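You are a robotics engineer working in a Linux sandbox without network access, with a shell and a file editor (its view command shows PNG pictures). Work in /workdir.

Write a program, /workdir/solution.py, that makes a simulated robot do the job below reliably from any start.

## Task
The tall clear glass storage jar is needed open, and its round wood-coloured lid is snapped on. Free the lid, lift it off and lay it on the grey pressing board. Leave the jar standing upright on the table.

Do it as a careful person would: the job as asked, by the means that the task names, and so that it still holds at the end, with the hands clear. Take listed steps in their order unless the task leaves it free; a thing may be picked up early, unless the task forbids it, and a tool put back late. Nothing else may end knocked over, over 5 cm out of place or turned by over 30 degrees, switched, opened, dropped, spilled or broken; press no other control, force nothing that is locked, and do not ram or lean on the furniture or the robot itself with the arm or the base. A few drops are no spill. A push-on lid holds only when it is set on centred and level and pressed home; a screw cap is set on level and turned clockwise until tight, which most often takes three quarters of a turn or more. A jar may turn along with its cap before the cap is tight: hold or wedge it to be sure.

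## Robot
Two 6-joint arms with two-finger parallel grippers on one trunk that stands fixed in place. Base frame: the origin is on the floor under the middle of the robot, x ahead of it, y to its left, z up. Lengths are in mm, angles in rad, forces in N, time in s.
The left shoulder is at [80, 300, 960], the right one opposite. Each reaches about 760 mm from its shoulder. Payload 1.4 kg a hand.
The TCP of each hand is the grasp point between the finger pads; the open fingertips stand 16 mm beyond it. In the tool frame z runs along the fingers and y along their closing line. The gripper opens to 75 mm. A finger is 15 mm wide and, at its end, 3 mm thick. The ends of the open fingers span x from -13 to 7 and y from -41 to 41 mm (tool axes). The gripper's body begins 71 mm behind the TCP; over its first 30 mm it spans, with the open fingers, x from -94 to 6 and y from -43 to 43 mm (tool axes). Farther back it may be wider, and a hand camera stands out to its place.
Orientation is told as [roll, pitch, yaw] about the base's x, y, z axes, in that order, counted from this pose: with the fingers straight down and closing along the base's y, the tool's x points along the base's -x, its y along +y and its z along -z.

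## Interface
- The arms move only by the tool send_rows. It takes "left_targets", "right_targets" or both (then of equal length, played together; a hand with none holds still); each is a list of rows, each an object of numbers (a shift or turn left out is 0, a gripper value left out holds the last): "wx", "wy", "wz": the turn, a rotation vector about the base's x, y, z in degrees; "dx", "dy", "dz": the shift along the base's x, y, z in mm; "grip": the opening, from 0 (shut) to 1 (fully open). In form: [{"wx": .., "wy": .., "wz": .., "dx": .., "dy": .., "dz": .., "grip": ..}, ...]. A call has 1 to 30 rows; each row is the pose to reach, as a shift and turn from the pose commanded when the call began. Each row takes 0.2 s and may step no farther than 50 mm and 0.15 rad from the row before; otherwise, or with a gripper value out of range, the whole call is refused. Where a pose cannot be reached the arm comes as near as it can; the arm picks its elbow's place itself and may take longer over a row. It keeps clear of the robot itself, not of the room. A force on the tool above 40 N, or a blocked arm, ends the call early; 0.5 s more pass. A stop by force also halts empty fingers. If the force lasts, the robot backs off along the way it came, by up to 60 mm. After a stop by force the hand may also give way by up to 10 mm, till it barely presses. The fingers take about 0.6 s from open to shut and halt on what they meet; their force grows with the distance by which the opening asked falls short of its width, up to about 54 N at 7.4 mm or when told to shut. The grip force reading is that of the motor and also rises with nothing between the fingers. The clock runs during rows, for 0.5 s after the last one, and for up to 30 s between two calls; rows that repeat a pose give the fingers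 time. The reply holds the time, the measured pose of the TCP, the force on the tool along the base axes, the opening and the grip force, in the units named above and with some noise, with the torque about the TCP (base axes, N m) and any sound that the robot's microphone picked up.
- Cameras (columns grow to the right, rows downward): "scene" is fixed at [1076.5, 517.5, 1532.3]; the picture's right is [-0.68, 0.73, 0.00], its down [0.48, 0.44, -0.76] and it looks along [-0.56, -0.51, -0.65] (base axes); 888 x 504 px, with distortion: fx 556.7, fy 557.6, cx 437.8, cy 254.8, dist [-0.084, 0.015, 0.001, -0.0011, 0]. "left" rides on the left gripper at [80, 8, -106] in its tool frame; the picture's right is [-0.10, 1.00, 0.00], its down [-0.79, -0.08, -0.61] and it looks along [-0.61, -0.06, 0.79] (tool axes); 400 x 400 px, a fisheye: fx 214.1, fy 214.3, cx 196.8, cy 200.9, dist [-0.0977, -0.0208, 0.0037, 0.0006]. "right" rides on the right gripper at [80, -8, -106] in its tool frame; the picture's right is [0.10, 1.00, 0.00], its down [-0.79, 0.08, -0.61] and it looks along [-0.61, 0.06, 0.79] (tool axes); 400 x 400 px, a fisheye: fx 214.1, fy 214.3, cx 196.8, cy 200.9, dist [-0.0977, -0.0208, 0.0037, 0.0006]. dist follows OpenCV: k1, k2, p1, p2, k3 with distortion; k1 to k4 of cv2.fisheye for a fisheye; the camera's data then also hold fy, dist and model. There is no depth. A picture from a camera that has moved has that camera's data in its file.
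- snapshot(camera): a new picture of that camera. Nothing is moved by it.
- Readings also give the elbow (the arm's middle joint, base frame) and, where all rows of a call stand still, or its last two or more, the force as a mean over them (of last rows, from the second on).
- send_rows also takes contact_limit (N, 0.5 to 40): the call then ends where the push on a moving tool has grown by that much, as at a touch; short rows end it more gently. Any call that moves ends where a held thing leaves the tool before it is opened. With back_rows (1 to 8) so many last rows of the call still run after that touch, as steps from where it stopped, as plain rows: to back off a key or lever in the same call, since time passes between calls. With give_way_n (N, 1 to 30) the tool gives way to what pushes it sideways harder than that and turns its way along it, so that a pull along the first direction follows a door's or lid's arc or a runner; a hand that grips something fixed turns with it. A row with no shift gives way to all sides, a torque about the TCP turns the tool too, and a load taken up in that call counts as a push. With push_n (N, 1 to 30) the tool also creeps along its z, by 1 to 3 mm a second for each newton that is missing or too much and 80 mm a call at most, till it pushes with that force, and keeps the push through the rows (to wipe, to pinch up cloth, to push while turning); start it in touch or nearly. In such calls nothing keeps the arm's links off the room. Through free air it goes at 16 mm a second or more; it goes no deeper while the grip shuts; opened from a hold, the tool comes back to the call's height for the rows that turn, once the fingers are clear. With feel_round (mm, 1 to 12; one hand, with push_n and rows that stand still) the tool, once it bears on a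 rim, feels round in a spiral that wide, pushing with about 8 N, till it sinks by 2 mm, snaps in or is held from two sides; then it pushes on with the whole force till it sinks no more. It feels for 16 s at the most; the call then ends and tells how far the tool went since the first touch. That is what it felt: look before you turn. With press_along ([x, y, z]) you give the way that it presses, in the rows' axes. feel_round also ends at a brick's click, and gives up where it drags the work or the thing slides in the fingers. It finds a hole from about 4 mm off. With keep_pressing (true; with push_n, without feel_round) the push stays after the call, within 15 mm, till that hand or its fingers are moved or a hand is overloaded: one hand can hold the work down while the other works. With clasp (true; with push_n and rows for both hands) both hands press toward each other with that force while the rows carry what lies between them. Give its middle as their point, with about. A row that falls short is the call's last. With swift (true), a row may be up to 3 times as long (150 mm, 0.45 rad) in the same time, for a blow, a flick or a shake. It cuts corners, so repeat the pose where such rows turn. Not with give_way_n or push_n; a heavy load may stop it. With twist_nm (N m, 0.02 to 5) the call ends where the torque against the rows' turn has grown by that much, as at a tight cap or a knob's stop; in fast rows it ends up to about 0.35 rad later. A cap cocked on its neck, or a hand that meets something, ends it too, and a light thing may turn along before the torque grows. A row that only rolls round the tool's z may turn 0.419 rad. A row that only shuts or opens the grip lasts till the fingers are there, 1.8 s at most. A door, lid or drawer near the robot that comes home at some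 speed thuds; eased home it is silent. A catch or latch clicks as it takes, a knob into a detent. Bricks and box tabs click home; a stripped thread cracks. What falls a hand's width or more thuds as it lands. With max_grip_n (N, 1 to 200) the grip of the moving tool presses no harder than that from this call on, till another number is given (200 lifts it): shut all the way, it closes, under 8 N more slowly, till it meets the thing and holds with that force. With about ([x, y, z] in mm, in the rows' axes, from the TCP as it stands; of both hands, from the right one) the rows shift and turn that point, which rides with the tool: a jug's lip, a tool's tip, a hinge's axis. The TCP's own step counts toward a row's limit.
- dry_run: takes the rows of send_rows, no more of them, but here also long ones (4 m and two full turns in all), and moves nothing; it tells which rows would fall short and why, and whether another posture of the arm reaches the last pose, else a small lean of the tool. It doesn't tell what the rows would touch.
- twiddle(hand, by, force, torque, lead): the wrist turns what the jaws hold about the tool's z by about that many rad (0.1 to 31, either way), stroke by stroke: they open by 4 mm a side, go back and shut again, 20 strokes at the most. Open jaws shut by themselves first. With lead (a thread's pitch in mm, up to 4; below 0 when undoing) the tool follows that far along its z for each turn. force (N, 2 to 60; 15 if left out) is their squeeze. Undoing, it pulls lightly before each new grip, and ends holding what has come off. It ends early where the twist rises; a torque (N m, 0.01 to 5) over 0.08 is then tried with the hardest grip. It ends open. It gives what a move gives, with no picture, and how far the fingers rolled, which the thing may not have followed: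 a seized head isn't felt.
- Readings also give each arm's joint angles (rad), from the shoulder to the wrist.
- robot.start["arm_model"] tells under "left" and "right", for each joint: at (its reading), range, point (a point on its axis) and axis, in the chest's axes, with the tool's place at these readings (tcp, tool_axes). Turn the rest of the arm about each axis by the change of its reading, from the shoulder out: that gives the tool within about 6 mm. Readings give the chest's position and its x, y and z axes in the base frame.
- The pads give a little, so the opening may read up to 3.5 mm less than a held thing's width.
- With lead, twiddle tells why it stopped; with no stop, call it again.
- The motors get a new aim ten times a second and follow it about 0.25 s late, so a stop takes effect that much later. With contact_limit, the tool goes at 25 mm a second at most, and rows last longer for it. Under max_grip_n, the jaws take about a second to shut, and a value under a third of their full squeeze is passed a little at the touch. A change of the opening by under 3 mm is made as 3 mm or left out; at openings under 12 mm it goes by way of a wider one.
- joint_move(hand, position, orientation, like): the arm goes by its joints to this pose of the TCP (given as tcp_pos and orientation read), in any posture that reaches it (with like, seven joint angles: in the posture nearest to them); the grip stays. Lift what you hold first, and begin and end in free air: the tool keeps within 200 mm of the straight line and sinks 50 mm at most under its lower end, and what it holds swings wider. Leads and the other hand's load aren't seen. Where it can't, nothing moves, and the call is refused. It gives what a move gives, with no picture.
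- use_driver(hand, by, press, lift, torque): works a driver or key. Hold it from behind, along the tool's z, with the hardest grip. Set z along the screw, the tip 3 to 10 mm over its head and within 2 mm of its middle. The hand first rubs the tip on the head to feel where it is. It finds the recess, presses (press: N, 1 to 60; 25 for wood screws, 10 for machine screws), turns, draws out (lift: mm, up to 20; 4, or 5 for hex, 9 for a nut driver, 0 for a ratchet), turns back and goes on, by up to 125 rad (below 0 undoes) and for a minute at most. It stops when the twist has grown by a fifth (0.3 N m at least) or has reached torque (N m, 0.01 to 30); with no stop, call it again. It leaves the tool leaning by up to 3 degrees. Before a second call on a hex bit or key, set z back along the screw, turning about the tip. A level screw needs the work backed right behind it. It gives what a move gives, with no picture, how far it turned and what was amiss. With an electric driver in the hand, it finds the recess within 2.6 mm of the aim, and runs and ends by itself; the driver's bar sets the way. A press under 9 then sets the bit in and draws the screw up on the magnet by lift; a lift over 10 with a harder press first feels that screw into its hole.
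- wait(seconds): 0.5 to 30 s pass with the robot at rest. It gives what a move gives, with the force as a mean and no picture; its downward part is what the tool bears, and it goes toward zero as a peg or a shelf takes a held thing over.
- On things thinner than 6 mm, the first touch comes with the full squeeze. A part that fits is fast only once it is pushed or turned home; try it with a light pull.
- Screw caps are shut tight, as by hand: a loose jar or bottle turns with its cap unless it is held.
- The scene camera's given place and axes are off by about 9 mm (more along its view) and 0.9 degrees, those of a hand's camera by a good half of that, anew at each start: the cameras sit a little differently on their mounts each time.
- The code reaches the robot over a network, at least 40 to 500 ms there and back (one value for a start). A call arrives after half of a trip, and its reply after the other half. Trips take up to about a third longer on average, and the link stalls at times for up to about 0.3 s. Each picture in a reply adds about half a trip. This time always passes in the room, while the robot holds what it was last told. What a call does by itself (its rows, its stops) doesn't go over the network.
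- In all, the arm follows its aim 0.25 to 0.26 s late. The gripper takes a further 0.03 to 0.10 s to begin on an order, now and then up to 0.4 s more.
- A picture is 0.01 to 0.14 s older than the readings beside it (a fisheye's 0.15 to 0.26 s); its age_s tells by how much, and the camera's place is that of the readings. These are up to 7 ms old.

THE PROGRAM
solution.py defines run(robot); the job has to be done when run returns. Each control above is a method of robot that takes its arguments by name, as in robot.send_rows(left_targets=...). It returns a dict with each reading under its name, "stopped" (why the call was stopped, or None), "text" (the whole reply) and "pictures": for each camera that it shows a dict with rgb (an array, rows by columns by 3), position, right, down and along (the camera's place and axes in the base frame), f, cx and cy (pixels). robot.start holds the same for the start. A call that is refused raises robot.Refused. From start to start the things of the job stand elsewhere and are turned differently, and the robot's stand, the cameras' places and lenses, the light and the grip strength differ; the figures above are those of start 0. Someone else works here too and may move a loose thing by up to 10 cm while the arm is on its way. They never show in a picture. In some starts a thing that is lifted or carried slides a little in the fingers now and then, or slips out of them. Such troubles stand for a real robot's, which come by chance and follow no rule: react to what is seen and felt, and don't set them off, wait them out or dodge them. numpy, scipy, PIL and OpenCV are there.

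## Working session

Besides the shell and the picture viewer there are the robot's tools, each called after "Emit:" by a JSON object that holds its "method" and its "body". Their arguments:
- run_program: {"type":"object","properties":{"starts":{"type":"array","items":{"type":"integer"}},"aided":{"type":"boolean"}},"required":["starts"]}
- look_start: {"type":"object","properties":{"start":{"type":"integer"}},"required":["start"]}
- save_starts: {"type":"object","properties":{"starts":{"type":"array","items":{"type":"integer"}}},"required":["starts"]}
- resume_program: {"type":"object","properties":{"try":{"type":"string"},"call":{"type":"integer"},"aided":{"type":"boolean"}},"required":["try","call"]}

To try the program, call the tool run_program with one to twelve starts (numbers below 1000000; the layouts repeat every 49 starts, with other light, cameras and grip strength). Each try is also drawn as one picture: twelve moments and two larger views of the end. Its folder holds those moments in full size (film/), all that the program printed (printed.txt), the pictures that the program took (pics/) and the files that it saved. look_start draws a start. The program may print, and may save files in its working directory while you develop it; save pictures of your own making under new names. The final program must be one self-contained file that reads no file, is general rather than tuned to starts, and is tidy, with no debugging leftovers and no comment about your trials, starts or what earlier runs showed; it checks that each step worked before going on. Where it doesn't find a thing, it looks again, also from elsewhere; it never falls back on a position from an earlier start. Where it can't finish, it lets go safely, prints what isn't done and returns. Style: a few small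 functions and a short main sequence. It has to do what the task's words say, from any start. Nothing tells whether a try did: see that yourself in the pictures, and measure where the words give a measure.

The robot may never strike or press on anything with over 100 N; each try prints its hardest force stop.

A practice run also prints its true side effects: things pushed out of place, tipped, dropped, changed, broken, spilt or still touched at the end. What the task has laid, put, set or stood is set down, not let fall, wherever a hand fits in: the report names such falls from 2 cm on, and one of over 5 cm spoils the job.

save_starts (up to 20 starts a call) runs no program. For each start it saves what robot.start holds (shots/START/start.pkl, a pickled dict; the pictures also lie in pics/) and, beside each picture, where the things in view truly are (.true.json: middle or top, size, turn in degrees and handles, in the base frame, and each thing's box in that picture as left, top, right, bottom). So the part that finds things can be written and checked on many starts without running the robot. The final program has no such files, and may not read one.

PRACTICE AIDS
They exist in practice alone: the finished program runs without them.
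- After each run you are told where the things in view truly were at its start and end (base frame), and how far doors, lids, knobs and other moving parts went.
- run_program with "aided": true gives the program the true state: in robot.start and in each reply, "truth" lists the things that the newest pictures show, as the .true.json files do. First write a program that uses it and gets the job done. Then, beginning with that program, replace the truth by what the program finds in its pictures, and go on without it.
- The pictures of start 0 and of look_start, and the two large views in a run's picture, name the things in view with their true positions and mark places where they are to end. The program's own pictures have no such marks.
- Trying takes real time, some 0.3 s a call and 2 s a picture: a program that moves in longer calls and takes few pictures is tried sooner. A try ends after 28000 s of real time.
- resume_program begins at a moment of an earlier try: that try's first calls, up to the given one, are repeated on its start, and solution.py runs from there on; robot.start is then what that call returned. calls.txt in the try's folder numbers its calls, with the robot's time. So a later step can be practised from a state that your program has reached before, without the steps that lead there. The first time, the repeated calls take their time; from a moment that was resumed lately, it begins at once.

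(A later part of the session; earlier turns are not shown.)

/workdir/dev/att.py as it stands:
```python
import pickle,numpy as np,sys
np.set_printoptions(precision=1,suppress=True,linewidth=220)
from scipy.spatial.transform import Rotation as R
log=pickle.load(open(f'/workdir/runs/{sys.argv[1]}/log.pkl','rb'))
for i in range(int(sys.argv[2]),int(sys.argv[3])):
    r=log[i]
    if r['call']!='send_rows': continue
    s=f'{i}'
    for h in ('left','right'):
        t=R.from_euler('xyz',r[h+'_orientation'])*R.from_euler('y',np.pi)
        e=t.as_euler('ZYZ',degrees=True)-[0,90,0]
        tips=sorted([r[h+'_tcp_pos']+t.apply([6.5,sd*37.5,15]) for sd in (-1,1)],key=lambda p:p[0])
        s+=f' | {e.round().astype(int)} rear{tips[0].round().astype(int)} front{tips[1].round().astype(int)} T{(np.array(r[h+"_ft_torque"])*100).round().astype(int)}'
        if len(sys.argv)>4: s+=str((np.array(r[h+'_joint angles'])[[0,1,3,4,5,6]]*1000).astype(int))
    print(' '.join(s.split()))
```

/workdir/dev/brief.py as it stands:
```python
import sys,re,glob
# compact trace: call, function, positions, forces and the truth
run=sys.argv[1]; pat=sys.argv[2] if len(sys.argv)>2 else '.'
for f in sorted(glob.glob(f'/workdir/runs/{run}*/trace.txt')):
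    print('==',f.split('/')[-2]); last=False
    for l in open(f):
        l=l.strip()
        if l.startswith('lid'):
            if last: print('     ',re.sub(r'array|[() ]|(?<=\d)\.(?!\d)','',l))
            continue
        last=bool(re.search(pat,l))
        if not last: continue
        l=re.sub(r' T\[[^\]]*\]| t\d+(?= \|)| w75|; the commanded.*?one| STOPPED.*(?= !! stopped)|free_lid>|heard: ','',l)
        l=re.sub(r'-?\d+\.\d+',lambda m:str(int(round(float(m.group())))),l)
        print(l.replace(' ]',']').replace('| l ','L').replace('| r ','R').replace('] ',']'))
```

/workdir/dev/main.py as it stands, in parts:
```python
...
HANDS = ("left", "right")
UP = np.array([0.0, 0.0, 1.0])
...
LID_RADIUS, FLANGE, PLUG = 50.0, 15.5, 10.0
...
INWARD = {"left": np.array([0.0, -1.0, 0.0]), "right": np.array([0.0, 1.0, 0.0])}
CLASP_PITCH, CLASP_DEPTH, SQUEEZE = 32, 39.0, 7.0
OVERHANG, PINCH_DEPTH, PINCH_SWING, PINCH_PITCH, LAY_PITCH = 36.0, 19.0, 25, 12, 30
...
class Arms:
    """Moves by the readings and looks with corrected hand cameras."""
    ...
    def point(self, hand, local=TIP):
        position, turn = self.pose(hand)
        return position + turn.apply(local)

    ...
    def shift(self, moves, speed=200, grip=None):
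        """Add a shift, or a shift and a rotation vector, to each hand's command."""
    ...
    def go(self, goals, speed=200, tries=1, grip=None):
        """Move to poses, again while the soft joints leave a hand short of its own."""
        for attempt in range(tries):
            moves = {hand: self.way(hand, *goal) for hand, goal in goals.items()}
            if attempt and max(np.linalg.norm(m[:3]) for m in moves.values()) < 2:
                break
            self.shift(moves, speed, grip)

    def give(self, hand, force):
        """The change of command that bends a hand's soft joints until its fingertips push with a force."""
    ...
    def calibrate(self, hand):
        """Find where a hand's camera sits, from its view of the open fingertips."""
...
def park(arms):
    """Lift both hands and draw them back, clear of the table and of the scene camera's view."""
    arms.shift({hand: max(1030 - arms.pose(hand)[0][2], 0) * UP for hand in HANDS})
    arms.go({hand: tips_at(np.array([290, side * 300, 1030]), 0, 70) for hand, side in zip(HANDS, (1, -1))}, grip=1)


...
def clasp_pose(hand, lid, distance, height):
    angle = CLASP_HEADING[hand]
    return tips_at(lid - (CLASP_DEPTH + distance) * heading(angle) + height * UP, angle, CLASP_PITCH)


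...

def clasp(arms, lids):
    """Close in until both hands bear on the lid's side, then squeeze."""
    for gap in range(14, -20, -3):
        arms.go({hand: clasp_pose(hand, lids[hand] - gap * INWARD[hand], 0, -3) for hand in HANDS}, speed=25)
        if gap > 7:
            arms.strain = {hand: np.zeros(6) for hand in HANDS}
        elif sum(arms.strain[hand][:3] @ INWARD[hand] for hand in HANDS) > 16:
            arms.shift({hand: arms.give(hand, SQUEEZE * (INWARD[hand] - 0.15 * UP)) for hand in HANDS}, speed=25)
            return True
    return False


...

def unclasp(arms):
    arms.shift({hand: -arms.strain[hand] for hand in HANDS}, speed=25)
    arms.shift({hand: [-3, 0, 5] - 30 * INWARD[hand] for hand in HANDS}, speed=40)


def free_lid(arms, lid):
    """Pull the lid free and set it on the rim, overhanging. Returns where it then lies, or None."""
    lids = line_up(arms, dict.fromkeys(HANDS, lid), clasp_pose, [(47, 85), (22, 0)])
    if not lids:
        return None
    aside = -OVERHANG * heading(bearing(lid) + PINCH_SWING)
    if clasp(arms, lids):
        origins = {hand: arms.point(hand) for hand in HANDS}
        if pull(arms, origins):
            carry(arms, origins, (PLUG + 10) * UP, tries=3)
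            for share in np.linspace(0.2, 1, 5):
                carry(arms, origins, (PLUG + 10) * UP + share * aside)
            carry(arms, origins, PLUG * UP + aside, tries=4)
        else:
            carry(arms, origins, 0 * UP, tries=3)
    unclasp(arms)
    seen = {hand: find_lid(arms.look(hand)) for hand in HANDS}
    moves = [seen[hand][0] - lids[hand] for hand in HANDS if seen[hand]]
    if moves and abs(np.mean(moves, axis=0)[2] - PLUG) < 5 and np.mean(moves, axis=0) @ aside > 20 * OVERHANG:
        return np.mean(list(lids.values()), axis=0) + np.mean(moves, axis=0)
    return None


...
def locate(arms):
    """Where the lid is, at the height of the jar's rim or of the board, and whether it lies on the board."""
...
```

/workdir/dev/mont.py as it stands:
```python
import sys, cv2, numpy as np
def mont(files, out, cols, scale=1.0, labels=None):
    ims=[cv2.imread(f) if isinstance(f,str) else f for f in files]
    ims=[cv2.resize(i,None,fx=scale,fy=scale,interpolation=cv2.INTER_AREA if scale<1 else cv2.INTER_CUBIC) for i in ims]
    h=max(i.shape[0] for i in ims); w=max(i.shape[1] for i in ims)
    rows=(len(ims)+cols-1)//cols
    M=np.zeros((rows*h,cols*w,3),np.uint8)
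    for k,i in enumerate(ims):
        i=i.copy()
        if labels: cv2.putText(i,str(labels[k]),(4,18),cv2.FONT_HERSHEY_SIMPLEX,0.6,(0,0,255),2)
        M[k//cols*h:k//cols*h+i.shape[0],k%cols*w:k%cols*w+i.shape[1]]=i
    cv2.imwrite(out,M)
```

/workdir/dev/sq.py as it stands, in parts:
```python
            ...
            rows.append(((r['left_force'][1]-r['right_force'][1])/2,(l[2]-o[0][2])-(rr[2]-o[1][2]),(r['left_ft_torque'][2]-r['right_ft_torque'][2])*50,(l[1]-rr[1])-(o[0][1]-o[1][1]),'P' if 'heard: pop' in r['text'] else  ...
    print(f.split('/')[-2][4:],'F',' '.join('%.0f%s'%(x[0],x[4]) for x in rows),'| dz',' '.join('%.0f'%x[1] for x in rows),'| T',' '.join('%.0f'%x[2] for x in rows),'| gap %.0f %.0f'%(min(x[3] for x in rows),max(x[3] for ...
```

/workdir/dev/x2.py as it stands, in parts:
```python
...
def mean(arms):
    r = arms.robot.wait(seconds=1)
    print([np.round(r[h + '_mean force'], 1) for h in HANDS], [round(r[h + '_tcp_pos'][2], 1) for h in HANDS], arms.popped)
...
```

View /workdir/dev/m0.png

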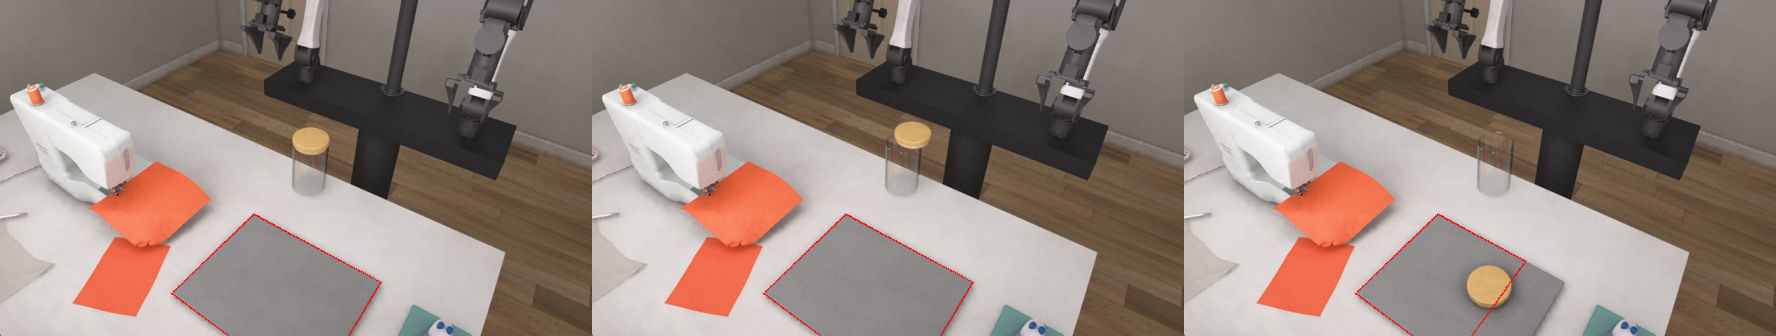

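Emit:
{"method": "run_program", "body": {"starts": [113,117], "aided": true}}

```text
start 113: the program ran to its end; ended at 113 s after 93 calls; force stops 0; side effects: none; picture: runs/022_start113/film.png
truly, at the start (base frame, mm): glass storage jar middle [351.0, -100.0, 832.0], turned 167.0 degrees; pressing board top [669.0, 70.0, 761.0], turned 174.0 degrees; lid middle [351.0, -100.0, 917.0], turned 167.0 degrees
truly, at the end (base frame, mm): glass storage jar middle [352.0, -101.0, 832.0], turned 167.0 degrees; pressing board top [668.0, 70.0, 761.0], turned 174.0 degrees
truly, parts that move: iron heat dial turns from 0 (shut) to 270 (open) degrees: 0 at the start, 0 to 0 on the way, 0 at the end
The lid lies on the board.

start 117: the program ran to its end; ended at 101 s after 86 calls; force stops 0; side effects: none; picture: runs/022_start117/film.png
truly, at the start (base frame, mm): glass storage jar middle [379.0, 66.0, 832.0], turned 122.0 degrees; pressing board top [689.0, 192.0, 761.0], turned 81.0 degrees; lid middle [379.0, 66.0, 917.0], turned 122.0 degrees; accessory drawer middle [636.0, -367.0, 778.0], slid to 0.0 (shut 0.0, open 56.0); lower basket panel middle [714.0, -257.0, 821.0], its own corners [[596.0, -160.0, 789.0], [602.0, -364.0, 832.0], [835.0, -356.0, 837.0], [803.0, -214.0, 770.0]], 89% lying open; upper basket panel middle [714.0, -256.0, 822.0], its own corners [[596.0, -159.0, 789.0], [602.0, -363.0, 833.0], [835.0, -354.0, 839.0], [807.0, -208.0, 762.0]], 89% lying open; speed slider middle [703.0, -444.0, 1004.0], slid to 0.0 (shut 0.0, open 42.0); presser foot middle [755.0, -349.0, 852.0], slid to 1.0 (shut 0.0, open 9.0); sewing machine middle [707.0, -463.0, 920.0], turned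 -90.0 degrees; stitch length dial middle [665.0, -611.0, 900.0], turned to 60.0 degrees (shut 0.0, open 120.0); stitch dial middle [683.0, -611.0, 984.0], turned to 0.0 degrees (shut 0.0, open 120.0)
truly, at the end (base frame, mm): glass storage jar middle [379.0, 65.0, 832.0], turned 123.0 degrees; pressing board top [689.0, 192.0, 761.0], turned 81.0 degrees; accessory drawer middle [636.0, -367.0, 778.0], slid to 0.0 (shut 0.0, open 56.0)
truly, parts that move: accessory drawer slides from 0 (shut) to 56 (open) mm: 0 at the start, 0 to 0 on the way, 0 at the end; speed slider slides from 0 (shut) to 42 (open) mm: 0 at the start, 0 to 0 on the way, 0 at the end; presser foot slides from 0 (shut) to 9 (open) mm: 1 at the start, 1 to 1 on the way, 1 at the end; stitch length dial turns from 0 (shut) to 120 (open) degrees: 60 at the start, 60 to 60 on the way, 60 at the end; stitch dial turns from 0 (shut) to 120 (open) degrees: 0 at the start, 0 to 0 on the way, 0 at the end; iron heat dial turns from 0 (shut) to 270 (open) degrees: 0 at the start, 0 to 0 on the way, 0 at the end; spray bottle trigger turns from 0 (shut) to 20 (open) degrees: -0 at the start, -0 to -0 on the way, -0 at the end
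The lid lies on the board.
```

```bash
cd /workdir && python3 dev/sq.py 022 | sed 's/-0 /0 /g'; python3 dev/brief.py 022_start117 'line_up SNAP|clasp|carry' | cut -c1-150 | sed -n '6,34p'; python3 dev/att.py 021_start117 24 32 j
```

```text
start113 F 15 13 11 12P 10 11 12 10 10 10 9 12 12 13 13 | dz 0 0 0 -1 -7 -7 -8 -7 -6 -3 7 13 10 4 4 | T -2 0 10 2 9 5 -1 -4 4 3 2 1 6 0 -6 | gap -1 1 | tilt 8
start117 F 13 12 11P 10 9 9 8 8 8 9 10 11 | dz 0 0 0 0 -1 0 0 0 -1 0 0 0 | T 6 -1 0 -3 2 -9 -1 -3 -3 -10 3 1 | gap 0 1 | tilt 3
10 line_up SNAP left gla[379 66 832]t0 lid[379 66 917]t0
      lid[378.4,70.2,920],[0.4,0.3]
11 line_up SNAP right gla[379 66 832]t0 lid[379 66 917]t0
      lid[377.9,70.6,923.5],[-0.4,0.1]
14 line_up SNAP left gla[379 66 832]t0 lid[379 66 917]t0
      lid[378.1,65.2,921.8],[0,-0]
15 line_up SNAP right gla[379 66 832]t0 lid[379 66 917]t0
      lid[378.9,70.9,924.4],[0,0]
16 clasp>go Ld[7 -10 -1]p[358 125 928]F[-2 2 0]Rd[7 6 -3]p[358 10 929]F[-3 -2 0]
17 clasp>go Ld[4 -4 4]p[362 122 932]F[-4 1 0]Rd[4 5 6]p[364 15 935]F[-1 -2 0]
18 clasp>go Ld[0 -3 -0]p[362 119 933]F[-5 2 -1]Rd[-2 2 0]p[363 17 936]F[0 -2 1]
19 clasp>go Ld[0 -4 -1]p[362 115 934]F[-1 2 1]Rd[0 4 -1]p[362 20 934]F[-2 -2 2]
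20 clasp>go Ld[-1 -2 -2]p[361 112 933]F[0 1 2]Rd[1 4 1]p[364 24 934]F[-6 -5 -1]
21 clasp>go Ld[1 -3 0]p[361 110 932]F[-3 2 2]Rd[-2 2 0]p[363 26 935]F[-3 -3 0]
22 clasp>go Ld[1 -3 0]p[362 109 931]F[-2 3 2]Rd[-1 4 -0]p[364 26 934]F[-3 -4 -1]
23 clasp>go Ld[-1 -6 2]p[362 108 929]F[-2 5 1]Rd[-2 6 0]p[365 27 935]F[-3 -6 2]
24 clasp Ld[-9 -18 8]p[363 107 929]F[-3 11 2]Rd[-8 24 16]p[366 29 935]F[-4 -14 2]=> gla[382 65 833]t1 lid[384 66 918]t1
26 pull>carry Ld[0 -1 7]p[363 106 930]F[-4 11 -2]Rd[0 1 7]p[365 29 936]F[-3 -13 1]=> gla[382 65 833]t1 lid[384 65 918]t1
28 pull>carry Ld[0 0 7]p[361 107 931]F[-2 10 -3]Rd[0 0 7]p[364 29 938]F[-2 -11 -2]!! pop => gla[380 65 833]t1 lid[382 66 919]t2
30 carry Ld[2 0 18]p[361 108 943]F[1 9 -4]Rd[2 0 18]p[364 30 949]F[0 -10 -3]=> gla[379 65 832]t0 lid[381 67 930]t3
32 carry Ld[2 -1 6]p[362 108 949]F[0 9 -3]Rd[2 -1 6]p[366 30 956]F[-1 -9 -4]=> gla[379 65 832]t0 lid[383 67 936]t3
34 carry Ld[-6 0 0]p[362 108 956]F[3 10 -1]Rd[-6 1 0]p[365 31 962]F[3 -8 0]=> gla[379 65 832]t0 lid[383 67 943]t2
36 carry Ld[-13 2 -6]p[345 110 947]F[3 10 0]Rd[-13 2 -6]p[349 32 954]F[4 -6 1]=> gla[379 65 832]t0 lid[366 69 935]t3
38 carry Ld[-3 2 2]p[343 111 949]F[3 10 -1]Rd[-3 2 2]p[346 34 956]F[5 -8 2]=> gla[379 65 832]t0 lid[364 70 936]t2
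40 carry Ld[-8 3 0]p[335 114 948]F[3 9 -2]Rd[-8 3 0]p[338 37 955]F[4 -8 1]=> gla[379 65 832]t0 lid[356 73 935]t2
42 carry Ld[-7 1 2]p[329 116 949]F[5 10 -1]Rd[-7 1 1]p[332 39 956]F[4 -8 1]=> gla[379 65 832]t0 lid[350 75 936]t2
44 carry Ld[-1 -1 -10]p[327 115 944]F[2 10 1]Rd[-1 -1 -10]p[331 38 950]F[2 -10 2]=> gla[379 65 832]t0 lid[348 75 931]t2
46 carry Ld[1 0 -4]p[327 116 940]F[0 11 1]Rd[1 1 -5]p[330 38 946]F[2 -11 2]=> gla[379 65 832]t0 lid[348 74 928]t2
48 unclasp Ld[9 27 -21]p[328 117 938]F[-3 2 -1]Rd[13 -32 -25]p[332 35 944]F[-2 -3 0]=> gla[379 65 832]t0 lid[349 74 927]t1
24 | [-69 30 -1] rear[333 87 917] front[402 115 916] T[-1 2 -1][ 281 -87 2395 31 808 -567] | [66 31 -5] rear[336 51 920] front[406 24 926] T[9 1 7][ 714 131 2189 -169 1192 -328]
25 | [-69 30 -1] rear[334 86 917] front[404 114 916] T[ -9 17 -16][ 284 -84 2395 21 813 -562] | [66 31 -6] rear[338 52 919] front[407 25 926] T[ 10 -15 6][ 717 136 2175 -152 1206 -332]
26 | [-69 30 -1] rear[335 85 917] front[405 113 916] T[ 6 -3 -8][ 286 -79 2393 10 812 -557] | [66 31 -6] rear[339 54 920] front[409 27 927] T[ 9 5 17][ 721 143 2164 -150 1210 -332]
27 | [-69 30 -1] rear[335 85 918] front[405 113 917] T[ -4 -14 -11][ 290 -79 2386 21 817 -557] | [66 31 -6] rear[339 54 921] front[409 27 927] T[ 18 -16 8][ 721 141 2159 -140 1210 -333]
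28 | [-69 31 -2] rear[334 85 920] front[404 112 918] T[ -2 -14 -4][ 293 -79 2368 58 824 -560] | [66 32 -6] rear[338 53 921] front[408 26 927] T[ 5 -24 -2][ 724 141 2142 -103 1216 -333]
29 | [-70 32 -3] rear[333 85 923] front[402 113 920] T[ 7 -16 10][ 293 -80 2346 103 824 -559] | [66 33 -5] rear[336 53 924] front[406 26 929] T[ 9 -19 -6][ 726 141 2119 -61 1216 -330]
30 | [-76 26 -3] rear[324 60 958] front[396 80 955] T[7 2 0][ 335 -99 2285 117 724 -546] | [74 30 -3] rear[316 80 950] front[389 61 953] T[-13 -5 -4][ 766 138 2059 -45 1126 -319]
31 | [-77 23 -2] rear[338 55 954] front[411 72 952] T[-20 17 -10][ 318 -30 2271 23 665 -548] | [75 29 -2] rear[327 83 947] front[399 64 949] T[19 -5 9][ 744 182 2032 -59 1089 -326]
```

```bash
cd /workdir && sed -n '28,33p' runs/021_start117/calls.txt | cut -c1-400; { cat dev/main.py; cat <<'E'

def run(robot):
    arms = Arms(robot)
    for k in range(6):
        arms.robot.snapshot(camera='right')
        arms.shift({'left': [0.33,-0.17,2.7], 'right': [0.33,0.17,2.8]}, speed=25)
E
printf '\nWATCH = ("run","call","_run","shift")\n'; sed "s/if name == 'send_rows' and (st\[-1\].*is not None:/if name == 'send_rows':/" dev/spy.py; } > solution.py
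```

```text
28 29.5 s send_rows
29 30.8 s send_rows
30 32.4 s send_rows
31 34.3 s send_rows
32 36.0 s send_rows
33 37.5 s send_rows
```

Emit:
{"method": "resume_program", "body": {"try": "021_start117", "call": 29, "aided": true}}

```text
start 117: the program ran to its end; ended at 40 s after 18 calls; force stops 0; side effects: none; picture: runs/023_start117/film.png
truly, at the start (base frame, mm): glass storage jar middle [379.0, 66.0, 832.0], turned 122.0 degrees; pressing board top [689.0, 192.0, 761.0], turned 81.0 degrees; lid middle [379.0, 66.0, 917.0], turned 122.0 degrees; accessory drawer middle [636.0, -367.0, 778.0], slid to 0.0 (shut 0.0, open 56.0); lower basket panel middle [714.0, -257.0, 821.0], its own corners [[596.0, -160.0, 789.0], [602.0, -364.0, 832.0], [835.0, -356.0, 837.0], [803.0, -214.0, 770.0]], 89% lying open; upper basket panel middle [714.0, -256.0, 822.0], its own corners [[596.0, -159.0, 789.0], [602.0, -363.0, 833.0], [835.0, -354.0, 839.0], [807.0, -208.0, 762.0]], 89% lying open; speed slider middle [703.0, -444.0, 1004.0], slid to 0.0 (shut 0.0, open 42.0); presser foot middle [755.0, -349.0, 852.0], slid to 1.0 (shut 0.0, open 9.0); sewing machine middle [707.0, -463.0, 920.0], turned -90.0 degrees; stitch length dial middle [665.0, -611.0, 900.0], turned to 60.0 degrees (shut 0.0, open 120.0); stitch dial middle [683.0, -611.0, 984.0], turned to 0.0 degrees (shut 0.0, open 120.0)
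truly, at the end (base frame, mm): glass storage jar middle [383.0, 69.0, 832.0], turned 118.0 degrees; pressing board top [689.0, 192.0, 761.0], turned 81.0 degrees; lid middle [385.0, 71.0, 917.0], turned 118.0 degrees; pressing board middle [689.0, 192.0, 756.0], turned 81.0 degrees
truly, parts that move: accessory drawer slides from 0 (shut) to 56 (open) mm: 0 at the start, 0 to 0 on the way, 0 at the end; speed slider slides from 0 (shut) to 42 (open) mm: 0 at the start, 0 to 0 on the way, 0 at the end; presser foot slides from 0 (shut) to 9 (open) mm: 1 at the start, 1 to 1 on the way, 1 at the end; stitch length dial turns from 0 (shut) to 120 (open) degrees: 60 at the start, 60 to 60 on the way, 60 at the end; stitch dial turns from 0 (shut) to 120 (open) degrees: 0 at the start, 0 to 0 on the way, 0 at the end
```

```bash
cd /workdir && python3 dev/brief.py 023 '.' | cut -c1-150; cat > dev/zoom.py <<'E'
import sys; sys.path.insert(0,'/workdir/dev')
import pickle, numpy as np, cv2
from mont import mont
log=pickle.load(open(f'/workdir/runs/{sys.argv[1]}/log.pkl','rb'))
ids=[int(a) for a in sys.argv[2].split(',')]
ims=[cv2.resize(list(log[i]['pictures'].values())[0]['rgb'][110:230,110:290,::-1],None,fx=2.5,fy=2.5,interpolation=cv2.INTER_CUBIC) for i in ids]
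mont(ims,'/workdir/dev/m0.png',4,1,ids)
E
python3 dev/zoom.py 023_start117 1,4,7,10,3,6,9,12
```

```text
== 023_start117
1 SNAP right gla[382 68 833]t2 lid[385 68 920]t2
2 Ld[0 0 3]p[363 108 935]F[0 12 -4]Rd[0 0 3]p[366 32 940]F[-2 -13 -1]=> gla[382 68 833]t1 lid[384 68 920]t3
4 SNAP right gla[382 68 833]t1 lid[384 68 920]t3
5 Ld[0 0 3]p[362 108 936]F[-1 11 -5]Rd[0 0 3]p[365 32 941]F[-2 -14 -1]=> gla[381 68 833]t1 lid[383 68 920]t3
7 SNAP right gla[381 68 833]t1 lid[383 68 920]t3
8 Ld[0 0 3]p[363 107 939]F[-1 10 -3]Rd[0 0 3]p[365 33 942]F[-1 -11 -2]=> gla[380 69 832]t0 lid[383 67 922]t6
10 SNAP right gla[380 69 832]t0 lid[383 67 922]t7
11 Ld[0 0 3]p[364 107 944]F[0 10 -2]Rd[0 0 3]p[365 33 944]F[-2 -12 -1]=> gla[380 69 832]t0 lid[384 67 925]t10
13 SNAP right gla[380 69 832]t0 lid[384 67 925]t10
14 Ld[0 0 3]p[364 106 947]F[-1 10 -4]Rd[0 0 3]p[365 33 946]F[-1 -10 -2]=> gla[380 69 832]t0 lid[384 67 927]t12
16 SNAP right gla[380 69 832]t0 lid[384 67 927]t12
17 Ld[0 0 3]p[357 83 967]F[-1 0 -4]Rd[0 0 3]p[348 61 964]F[-2 -3 -3]=> gla[383 69 832]t0 lid[385 71 917]t0
```

View /workdir/dev/m0.png

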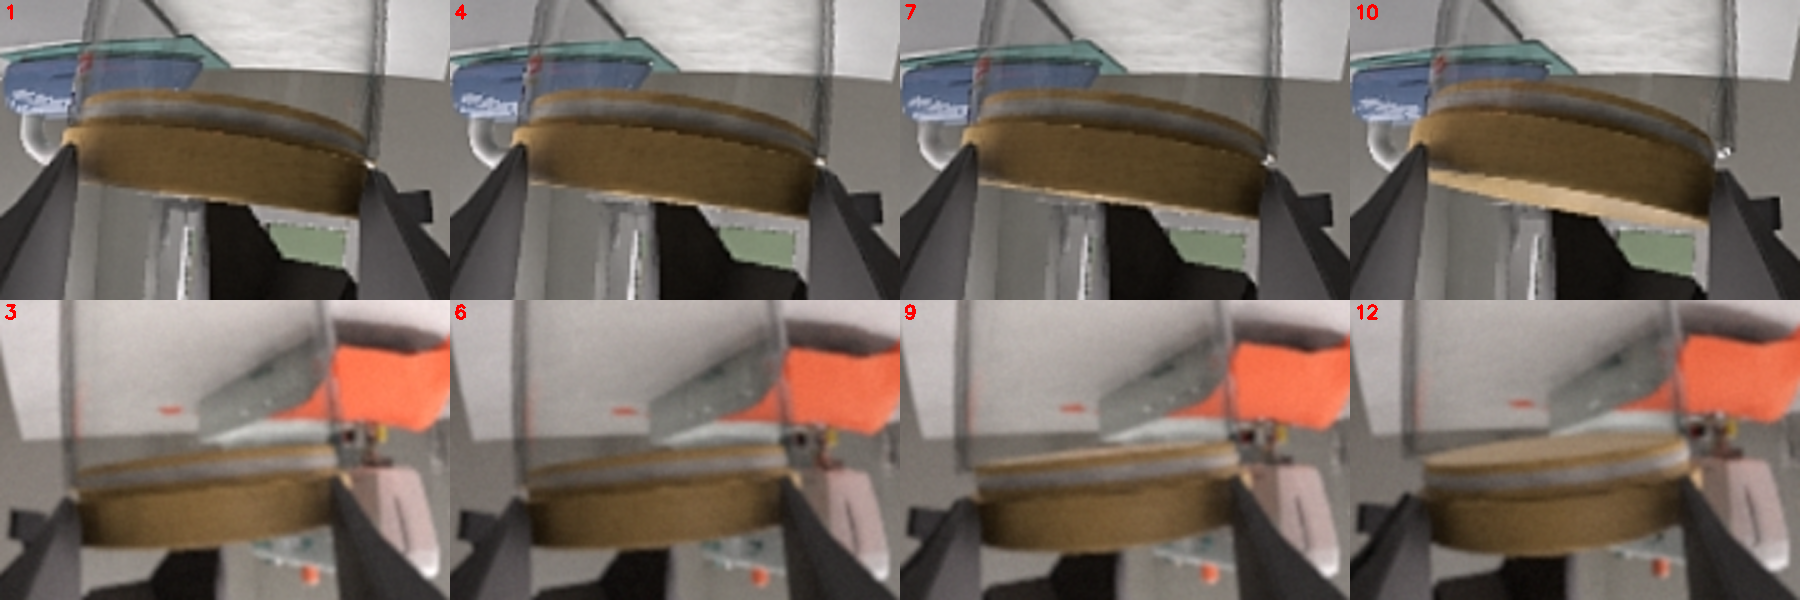

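```bash
cd /workdir && python3 - <<'E'
s=open('dev/main.py').read()
a=s.index('def clasp(arms'); b=s.index('def unclasp')
s=s[:a]+'''def squeezing(arms, force):
    """The changes of command that bring the hands' push on the lid near to a force."""
    missing = force + np.mean([arms.reading[hand + "_force"] @ INWARD[hand] for hand in HANDS])
    return {hand: arms.give(hand, 0.8 * missing * (INWARD[hand] - 0.15 * UP)) for hand in HANDS}


def clasp(arms, lids):
    """Close in until both hands bear on the lid's side, then squeeze."""
    for gap in range(14, -20, -3):
        arms.go({hand: clasp_pose(hand, lids[hand] - gap * INWARD[hand], 0, -3) for hand in HANDS}, speed=25)
        if gap > 7:
            arms.strain = {hand: np.zeros(6) for hand in HANDS}
        elif sum(arms.strain[hand][:3] @ INWARD[hand] for hand in HANDS) > 16:
            arms.shift(squeezing(arms, PULL_SQUEEZE), speed=25)
            return True
    return False


def carry(arms, origins, offset, force=CARRY_SQUEEZE):
    """Move the clasping hands to an offset from their origins. Tells whether they still hold the lid level."""
    ways = {hand: origins[hand] + offset - arms.point(hand) for hand in HANDS}
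    common = np.mean(list(ways.values()), axis=0)
    spread = (arms.reading["left_ft_torque"][2] - arms.reading["right_ft_torque"][2]) / 2
    tighten = np.clip(15 * spread, 0, 4)            # this torque grows as the rear fingers lose their load
    moves = squeezing(arms, force)
    for hand in HANDS:
        moves[hand][:3] += [*common[:2], (common[2] + ways[hand][2]) / 2] + tighten * INWARD[hand]
    arms.shift(moves, speed=25)
    skew = (arms.point("left") - origins["left"]) - (arms.point("right") - origins["right"])
    return np.abs(skew).max() < 18


def pull(arms, origins):
    """Lift the clasped lid until its seal has let go."""
    for _ in range(8):
        rise = np.mean([arms.point(hand)[2] - origins[hand][2] for hand in HANDS])
        if arms.popped or rise > PLUG or not carry(arms, origins, (rise + 7) * UP, PULL_SQUEEZE):
            break
    return arms.popped


'''+s[b:]
s=s.replace('''            carry(arms, origins, (PLUG + 10) * UP, tries=3)
            for share in np.linspace(0.2, 1, 5):
                carry(arms, origins, (PLUG + 10) * UP + share * aside)
            carry(arms, origins, PLUG * UP + aside, tries=4)
        else:
            carry(arms, origins, 0 * UP, tries=3)
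''','''            path = [(0, 8), (0, 18), (0, 18), (0.2, 18), (0.45, 18), (0.75, 18), (1, 18), (1, 11), (1, 10), (1, 10)]
        else:
            path = [(0, 0), (0, 0)]
        all(carry(arms, origins, share * aside + height * UP) for share, height in path)
''')
s=s.replace("CLASP_PITCH, CLASP_DEPTH, SQUEEZE = 32, 39.0, 7.0","CLASP_PITCH, CLASP_DEPTH, PULL_SQUEEZE, CARRY_SQUEEZE = 35, 39.0, 10.0, 6.5")
open('dev/main.py','w').write(s)
E
cat > dev/short.py <<'E'

def run(robot):
    arms = Arms(robot)
    park(arms)
    for hand in HANDS:
        arms.calibrate(hand)
    jar, done = locate(arms)
    print('ok' if free_lid(arms, jar) is not None else 'FAILED')
E
cat > dev/buildshort.sh <<'E'
#!/bin/bash
cd /workdir
{ cat dev/main.py dev/short.py; printf '\nWATCH = ("carry","unclasp","clasp")\n'; cat dev/spy.py; } > solution.py
python3 -m py_compile solution.py
E
chmod +x dev/buildshort.sh; dev/buildshort.sh
sed -i "s/'| tilt %s'%max(x\[5\] or 0 for x in rows)/'| tilt '+' '.join(str(x[5]) for x in rows)/" dev/sq.py
```

```text
(no output)
```

Emit:
{"method": "run_program", "body": {"starts": [113,115,118,5,6,0], "aided": true}}

```text
start 113: the program ran to its end; ended at 50 s after 53 calls; force stops 0; side effects: none; picture: runs/024_start113/film.png
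truly, at the start (base frame, mm): glass storage jar middle [351.0, -100.0, 832.0], turned 167.0 degrees; pressing board top [669.0, 70.0, 761.0], turned 174.0 degrees; lid middle [351.0, -100.0, 917.0], turned 167.0 degrees
truly, at the end (base frame, mm): glass storage jar middle [352.0, -100.0, 832.0], turned 167.0 degrees; pressing board top [669.0, 70.0, 761.0], turned 174.0 degrees; lid middle [325.0, -82.0, 927.0], turned 168.0 degrees; pressing board middle [669.0, 70.0, 756.0], turned 174.0 degrees
ok

start 115: the program ran to its end; ended at 43 s after 53 calls; force stops 0; side effects: none; picture: runs/024_start115/film.png
truly, at the start (base frame, mm): glass storage jar middle [448.0, -139.0, 832.0], turned 151.0 degrees; pressing board top [663.0, 176.0, 761.0], turned 175.0 degrees; lid middle [448.0, -139.0, 917.0], turned 151.0 degrees
truly, at the end (base frame, mm): glass storage jar middle [449.0, -139.0, 832.0], turned 150.0 degrees; pressing board top [663.0, 176.0, 761.0], turned 175.0 degrees; lid middle [419.0, -125.0, 927.0], turned 150.0 degrees; accessory drawer middle [686.0, -417.0, 778.0], slid to 0.0 (shut 0.0, open 56.0); upper basket panel middle [764.0, -306.0, 822.0], its own corners [[646.0, -209.0, 789.0], [652.0, -413.0, 833.0], [885.0, -405.0, 839.0], [857.0, -258.0, 762.0]], 89% lying open; lower basket panel middle [764.0, -307.0, 821.0], its own corners [[646.0, -210.0, 789.0], [652.0, -414.0, 832.0], [885.0, -406.0, 837.0], [853.0, -264.0, 770.0]], 89% lying open; pressing board middle [663.0, 176.0, 756.0], turned 175.0 degrees
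truly, parts that move: accessory drawer slides from 0 (shut) to 56 (open) mm: 0 at the start, 0 to 0 on the way, 0 at the end; presser foot slides from 0 (shut) to 9 (open) mm: 1 at the start, 1 to 1 on the way, 1 at the end
ok

start 118: the program ran to its end; ended at 46 s after 53 calls; force stops 0; side effects: none; picture: runs/024_start118/film.png
truly, at the start (base frame, mm): glass storage jar middle [490.0, -116.0, 832.0], turned 170.0 degrees; pressing board top [740.0, 104.0, 761.0], turned -88.0 degrees; lid middle [490.0, -116.0, 917.0], turned 170.0 degrees
truly, at the end (base frame, mm): glass storage jar middle [491.0, -113.0, 832.0], turned 167.0 degrees; pressing board top [740.0, 104.0, 761.0], turned -88.0 degrees; lid middle [462.0, -98.0, 927.0], turned 168.0 degrees; pressing board middle [740.0, 104.0, 756.0], turned -88.0 degrees; upper basket panel middle [814.0, -306.0, 822.0], its own corners [[696.0, -209.0, 789.0], [702.0, -413.0, 833.0], [935.0, -405.0, 839.0], [907.0, -259.0, 762.0]], 89% lying open; lower basket panel middle [814.0, -307.0, 821.0], its own corners [[696.0, -210.0, 789.0], [702.0, -414.0, 832.0], [935.0, -406.0, 837.0], [903.0, -264.0, 770.0]], 89% lying open; accessory drawer middle [736.0, -417.0, 778.0], slid to 0.0 (shut 0.0, open 56.0)
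truly, parts that move: accessory drawer slides from 0 (shut) to 56 (open) mm: 0 at the start, 0 to 0 on the way, 0 at the end
ok

start 5: the program ran to its end; ended at 53 s after 45 calls; force stops 0; side effects: none; picture: runs/024_start5/film.png
truly, at the start (base frame, mm): glass storage jar middle [575.0, 111.0, 832.0], turned 61.0 degrees; pressing board top [810.0, 160.0, 761.0], turned -90.0 degrees; lid middle [575.0, 111.0, 917.0], turned 61.0 degrees
truly, at the end (base frame, mm): glass storage jar middle [576.0, 111.0, 832.0], turned 61.0 degrees; pressing board top [810.0, 160.0, 761.0], turned -90.0 degrees; lid middle [576.0, 111.0, 918.0], turned 57.0 degrees; pressing board middle [810.0, 160.0, 756.0], turned -90.0 degrees; iron heat dial middle [825.0, 435.0, 835.0], turned to 0.0 degrees (shut 0.0, open 270.0); iron middle [810.0, 435.0, 832.0], turned 0.0 degrees; iron rest middle [810.0, 435.0, 753.0], turned -90.0 degrees; upper basket panel middle [814.0, -306.0, 822.0], its own corners [[696.0, -209.0, 789.0], [702.0, -413.0, 833.0], [935.0, -405.0, 839.0], [907.0, -259.0, 762.0]], 89% lying open; lower basket panel middle [814.0, -307.0, 821.0], its own corners [[696.0, -210.0, 789.0], [702.0, -414.0, 832.0], [935.0, -406.0, 837.0], [903.0, -264.0, 770.0]], 89% lying open
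truly, parts that move: iron heat dial turns from 0 (shut) to 270 (open) degrees: 0 at the start, 0 to 0 on the way, 0 at the end
FAILED

start 6: the program ran to its end; ended at 55 s after 55 calls; force stops 0; side effects: none; picture: runs/024_start6/film.png
truly, at the start (base frame, mm): glass storage jar middle [441.0, 7.0, 832.0], turned 56.0 degrees; pressing board top [710.0, 110.0, 761.0], turned -90.0 degrees; lid middle [441.0, 7.0, 917.0], turned 56.0 degrees
truly, at the end (base frame, mm): glass storage jar middle [441.0, 7.0, 832.0], turned 56.0 degrees; pressing board top [710.0, 110.0, 761.0], turned -90.0 degrees; lid middle [408.0, 13.0, 927.0], turned 56.0 degrees; pressing board middle [710.0, 110.0, 756.0], turned -90.0 degrees
truly, parts that move: iron heat dial turns from 0 (shut) to 270 (open) degrees: 0 at the start, 0 to 0 on the way, 0 at the end
ok

start 0: the program ran to its end; ended at 41 s after 55 calls; force stops 0; side effects: none; picture: runs/024_start0/film.png
truly, at the start (base frame, mm): glass storage jar middle [469.0, -134.0, 832.0], turned 67.0 degrees; pressing board top [803.0, 134.0, 761.0], turned 82.0 degrees; lid middle [469.0, -134.0, 917.0], turned 67.0 degrees
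truly, at the end (base frame, mm): glass storage jar middle [471.0, -134.0, 832.0], turned 68.0 degrees; pressing board top [803.0, 134.0, 761.0], turned 82.0 degrees; lid middle [442.0, -118.0, 927.0], turned 68.0 degrees; accessory drawer middle [736.0, -417.0, 778.0], slid to 0.0 (shut 0.0, open 56.0); upper basket panel middle [814.0, -306.0, 822.0], its own corners [[696.0, -209.0, 789.0], [702.0, -413.0, 833.0], [935.0, -405.0, 839.0], [907.0, -259.0, 762.0]], 89% lying open; lower basket panel middle [814.0, -307.0, 821.0], its own corners [[696.0, -210.0, 789.0], [702.0, -414.0, 832.0], [935.0, -406.0, 837.0], [903.0, -264.0, 770.0]], 89% lying open
truly, parts that move: accessory drawer slides from 0 (shut) to 56 (open) mm: 0 at the start, 0 to 0 on the way, 0 at the end
ok
```

```bash
cd /workdir && python3 dev/sq.py 024 | sed 's/-0 /0 /g'; grep -h unclasp runs/024*/trace.txt | grep -o '=>.*' | sed -n '2~2p'
```

```text
start0 F 9 9 10P 6 6 6 6 6 7 6 8 6 8 | dz 0 0 -1 -3 -7 -9 -11 -10 -10 -9 -7 -1 1 | T 0 0 2 6 3 -2 2 -2 -1 6 -1 13 6 | gap -1 1 | tilt 1 1 2 3 6 7 10 9 9 9 7 4 3
start113 F 9 7 8P 7 7 7 7 6 7 6 9 6 9 | dz 0 0 0 -3 -5 -6 -6 -5 -5 -4 -2 1 2 | T -2 0 -2 12 4 2 -6 2 -6 4 4 9 1 | gap -1 0 | tilt 1 1 2 3 5 5 6 4 5 4 3 1 1
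start115 F 8 10 10P 7 5 6 6 6 7 6 8 7 9 | dz 0 0 -3 -4 -6 -8 -9 -9 -9 -8 -7 -2 0 | T 4 0 11 -8 5 1 -6 4 -8 -10 -1 15 7 | gap -1 1 | tilt 1 1 2 3 5 7 8 7 8 7 6 3 2
start118 F 9 9P 6 5 7 5 7 6 7 6 7 6 | dz 0 0 -1 -6 -8 -8 -8 -7 -7 -7 -5 -4 | T 8 2 -4 8 2 -5 -4 -1 -6 -7 0 6 | gap -1 1 | tilt 1 1 2 5 7 8 8 8 7 7 6 6
start5 F 8 10 9P 8 8 4 4 | dz 0 0 1 4 4 5 24 | T 2 0 -2 9 0 1 16 | gap -4 2 | tilt 1 1 1 3 3 4 18
start6 F 9 10P 6 6 6 5 6 8 6 8 7 8 | dz 0 0 0 0 0 0 1 1 1 1 1 0 | T -2 -4 0 -1 -1 -8 7 -2 0 -4 4 -2 | gap -1 1 | tilt 0 0 1 2 1 1 2 2 1 1 1 1
=> gla[471 -134 832] t0 lid[442 -118 927] t0
=> gla[352 -100 832] t0 lid[325 -82 927] t0
=> gla[449 -139 832] t0 lid[419 -125 927] t0
=> gla[491 -113 832] t0 lid[462 -98 927] t0
=> gla[576 111 832] t0 lid[576 111 918] t0
=> gla[441 7 832] t0 lid[408 13 927] t0
```

```bash
cd /workdir && cat dev/kin.py; python3 - <<'E'
import pickle,json,glob,numpy as np
s=pickle.load(open('shots/0/start.pkl','rb'))
for k,v in s['arm_model']['left'].items(): print(k,np.round(v,2).tolist())
out=[]
for i in range(49):
    t=json.load(open(glob.glob(f'shots/{i}/pics/*scene*.true.json')[0]))
    t=t if isinstance(t,list) else t.get('things',t)
    d={x['name']:x for x in t}
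    g=lambda n:np.array((d[n].get('centre') or d[n].get('top'))[:2]).astype(int).tolist() if n in d else None
    out.append((g('lid'),g('sewing machine'),g('iron')))
    if i==0: print(d.get('sewing machine'),d.get('iron'))
print(' '.join(f'{i}:{o[0]}m{o[1]}' .replace(' ','') for i,o in enumerate(out)))
E
python3 dev/att.py 024_start5 30 42 j
```

```text
import pickle, numpy as np
from scipy.spatial.transform import Rotation as Rot
from scipy.optimize import least_squares
S=pickle.load(open('/workdir/shots/0/start.pkl','rb'))
R0=np.diag([-1.,1,-1])
class Arm:
    def __init__(s,side,start=S):
        m=start['arm_model'][side]; s.m=m
        s.idx=[0,1,3,4,5,6]
        s.at=np.array(m['at'])[s.idx]; s.ax=np.array(m['axis'])[s.idx]; s.ax/=np.linalg.norm(s.ax,axis=1)[:,None]
        s.pt=np.array(m['point'])[s.idx]+[0,0,960]
        s.rng=np.array(m['range'])[s.idx]
        s.tcp=np.array(m['tcp'])+[0,0,960]; s.R=np.array(m['tool_axes']).T
    def fk(s,q,full=False):
        R=np.eye(3); t=np.zeros(3); pts=[];axs=[]
        for a,p,d in zip(s.ax,s.pt,q-s.at):
            pts.append(R@p+t); axs.append(R@a)
            r=Rot.from_rotvec(a*d).as_matrix()
            t=t+R@(p-r@p); R=R@r
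        if full: return R@s.tcp+t,R@s.R,np.array(pts),np.array(axs)
        return R@s.tcp+t,R@s.R
    def jac(s,q):
        p,R,pts,axs=s.fk(q,True)
        return np.vstack([np.cross(axs,p-pts).T,axs.T])
    def ik(s,p,R,q0=None):
        q=s.at.copy() if q0 is None else q0.copy()
        for i in range(100):
            P,Q,pts,axs=s.fk(q,True)
            e=np.r_[p-P,200*Rot.from_matrix(R@Q.T).as_rotvec()]
            if np.linalg.norm(e)<0.3: break
            J=np.vstack([np.cross(axs,P-pts).T,200*axs.T])
            d=np.linalg.solve(J.T@J+100*np.eye(6),J.T@e)
            d*=min(1,0.3/np.abs(d).max())
            q=np.clip(q+d,s.rng[:,0],s.rng[:,1])
        return q,np.linalg.norm(e)
def frame(az,pitch,flip=False):
    """fingers point along azimuth az (deg), pitched down by pitch (deg); closing line level; tool x down/back"""
    a=np.radians(az);b=np.radians(pitch)
    z=np.array([np.cos(a)*np.cos(b),np.sin(a)*np.cos(b),-np.sin(b)])
    y=np.array([-np.sin(a),np.cos(a),0])
    if flip:y=-y
    return np.column_stack([np.cross(y,z),y,z])
at [0.0, 0.08, 0.0, 1.56, 1.5, 1.56, -0.0]
range [[-2.58, 3.02], [-1.54, 2.06], [0.0, 0.0], [0.03, 3.05], [-1.54, 1.54], [0.03, 3.11], [-2.06, 2.06]]
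point [[60.0, 300.0, -40.9], [80.0, 299.9, 0.0], [80.0, 299.9, 0.0], [101.0, 299.8, 263.2], [349.6, 298.8, 306.1], [389.3, 298.7, 232.2], [349.9, 298.6, 196.8]]
axis [[0.0, 0.0, -1.0], [0.0, 1.0, 0.0], [0.0, 0.0, 0.0], [0.0, 1.0, 0.0], [0.0, 1.0, 0.0], [1.0, -0.0, 0.0], [-0.0, 0.01, 1.0]]
30 | [-65 32 7] rear[527 124 926] front[596 152 934] T[ -6 -17 -2][ 113 525 1539 379 768 -836] | [70 36 1] rear[525 91 926] front[596 65 925] T[-1 -2 1][ 525 899 916 511 1025 -438]
32 | [-65 33 7] rear[527 125 931] front[596 152 939] T[ 7 -7 15][ 112 524 1515 414 770 -845] | [70 36 1] rear[525 91 927] front[595 64 926] T[ 8 -5 -3][ 525 899 908 524 1028 -433]
34 | [-64 32 8] rear[529 125 945] front[599 152 954] T[ 3 -6 1][ 113 518 1466 459 771 -843] | [69 36 1] rear[528 89 942] front[598 62 941] T[-4 -4 2][ 524 909 827 592 1038 -435]
36 | [-64 32 8] rear[530 125 944] front[599 153 953] T[4 8 2][ 113 517 1477 449 777 -843] | [69 36 1] rear[528 90 940] front[598 62 939] T[-6 5 0][ 524 913 833 585 1038 -431]
38 | [-64 31 9] rear[522 120 949] front[592 148 959] T[ 7 -1 24][ 122 471 1538 398 768 -824] | [69 37 2] rear[520 91 927] front[590 63 925] T[ 5 2 -8][ 534 883 932 524 1049 -415]
40 | [-64 31 9] rear[522 122 947] front[591 149 957] T[ 2 5 -3][ 120 471 1543 400 775 -827] | [69 37 2] rear[522 90 927] front[592 61 925] T[-4 2 -5][ 532 888 920 531 1056 -412]Traceback (most recent call last):
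  File "<stdin>", line 3, in <module>
    return _wrapfunc(a, 'round', decimals=decimals, out=out)
    return _wrapit(obj, method, *args, **kwds)
    result = getattr(arr, method)(*args, **kwds)
numpy._core._exceptions._UFuncOutputCastingError: Cannot cast ufunc 'multiply' output from dtype('float64') to dtype('bool') with casting rule 'same_kind'
```

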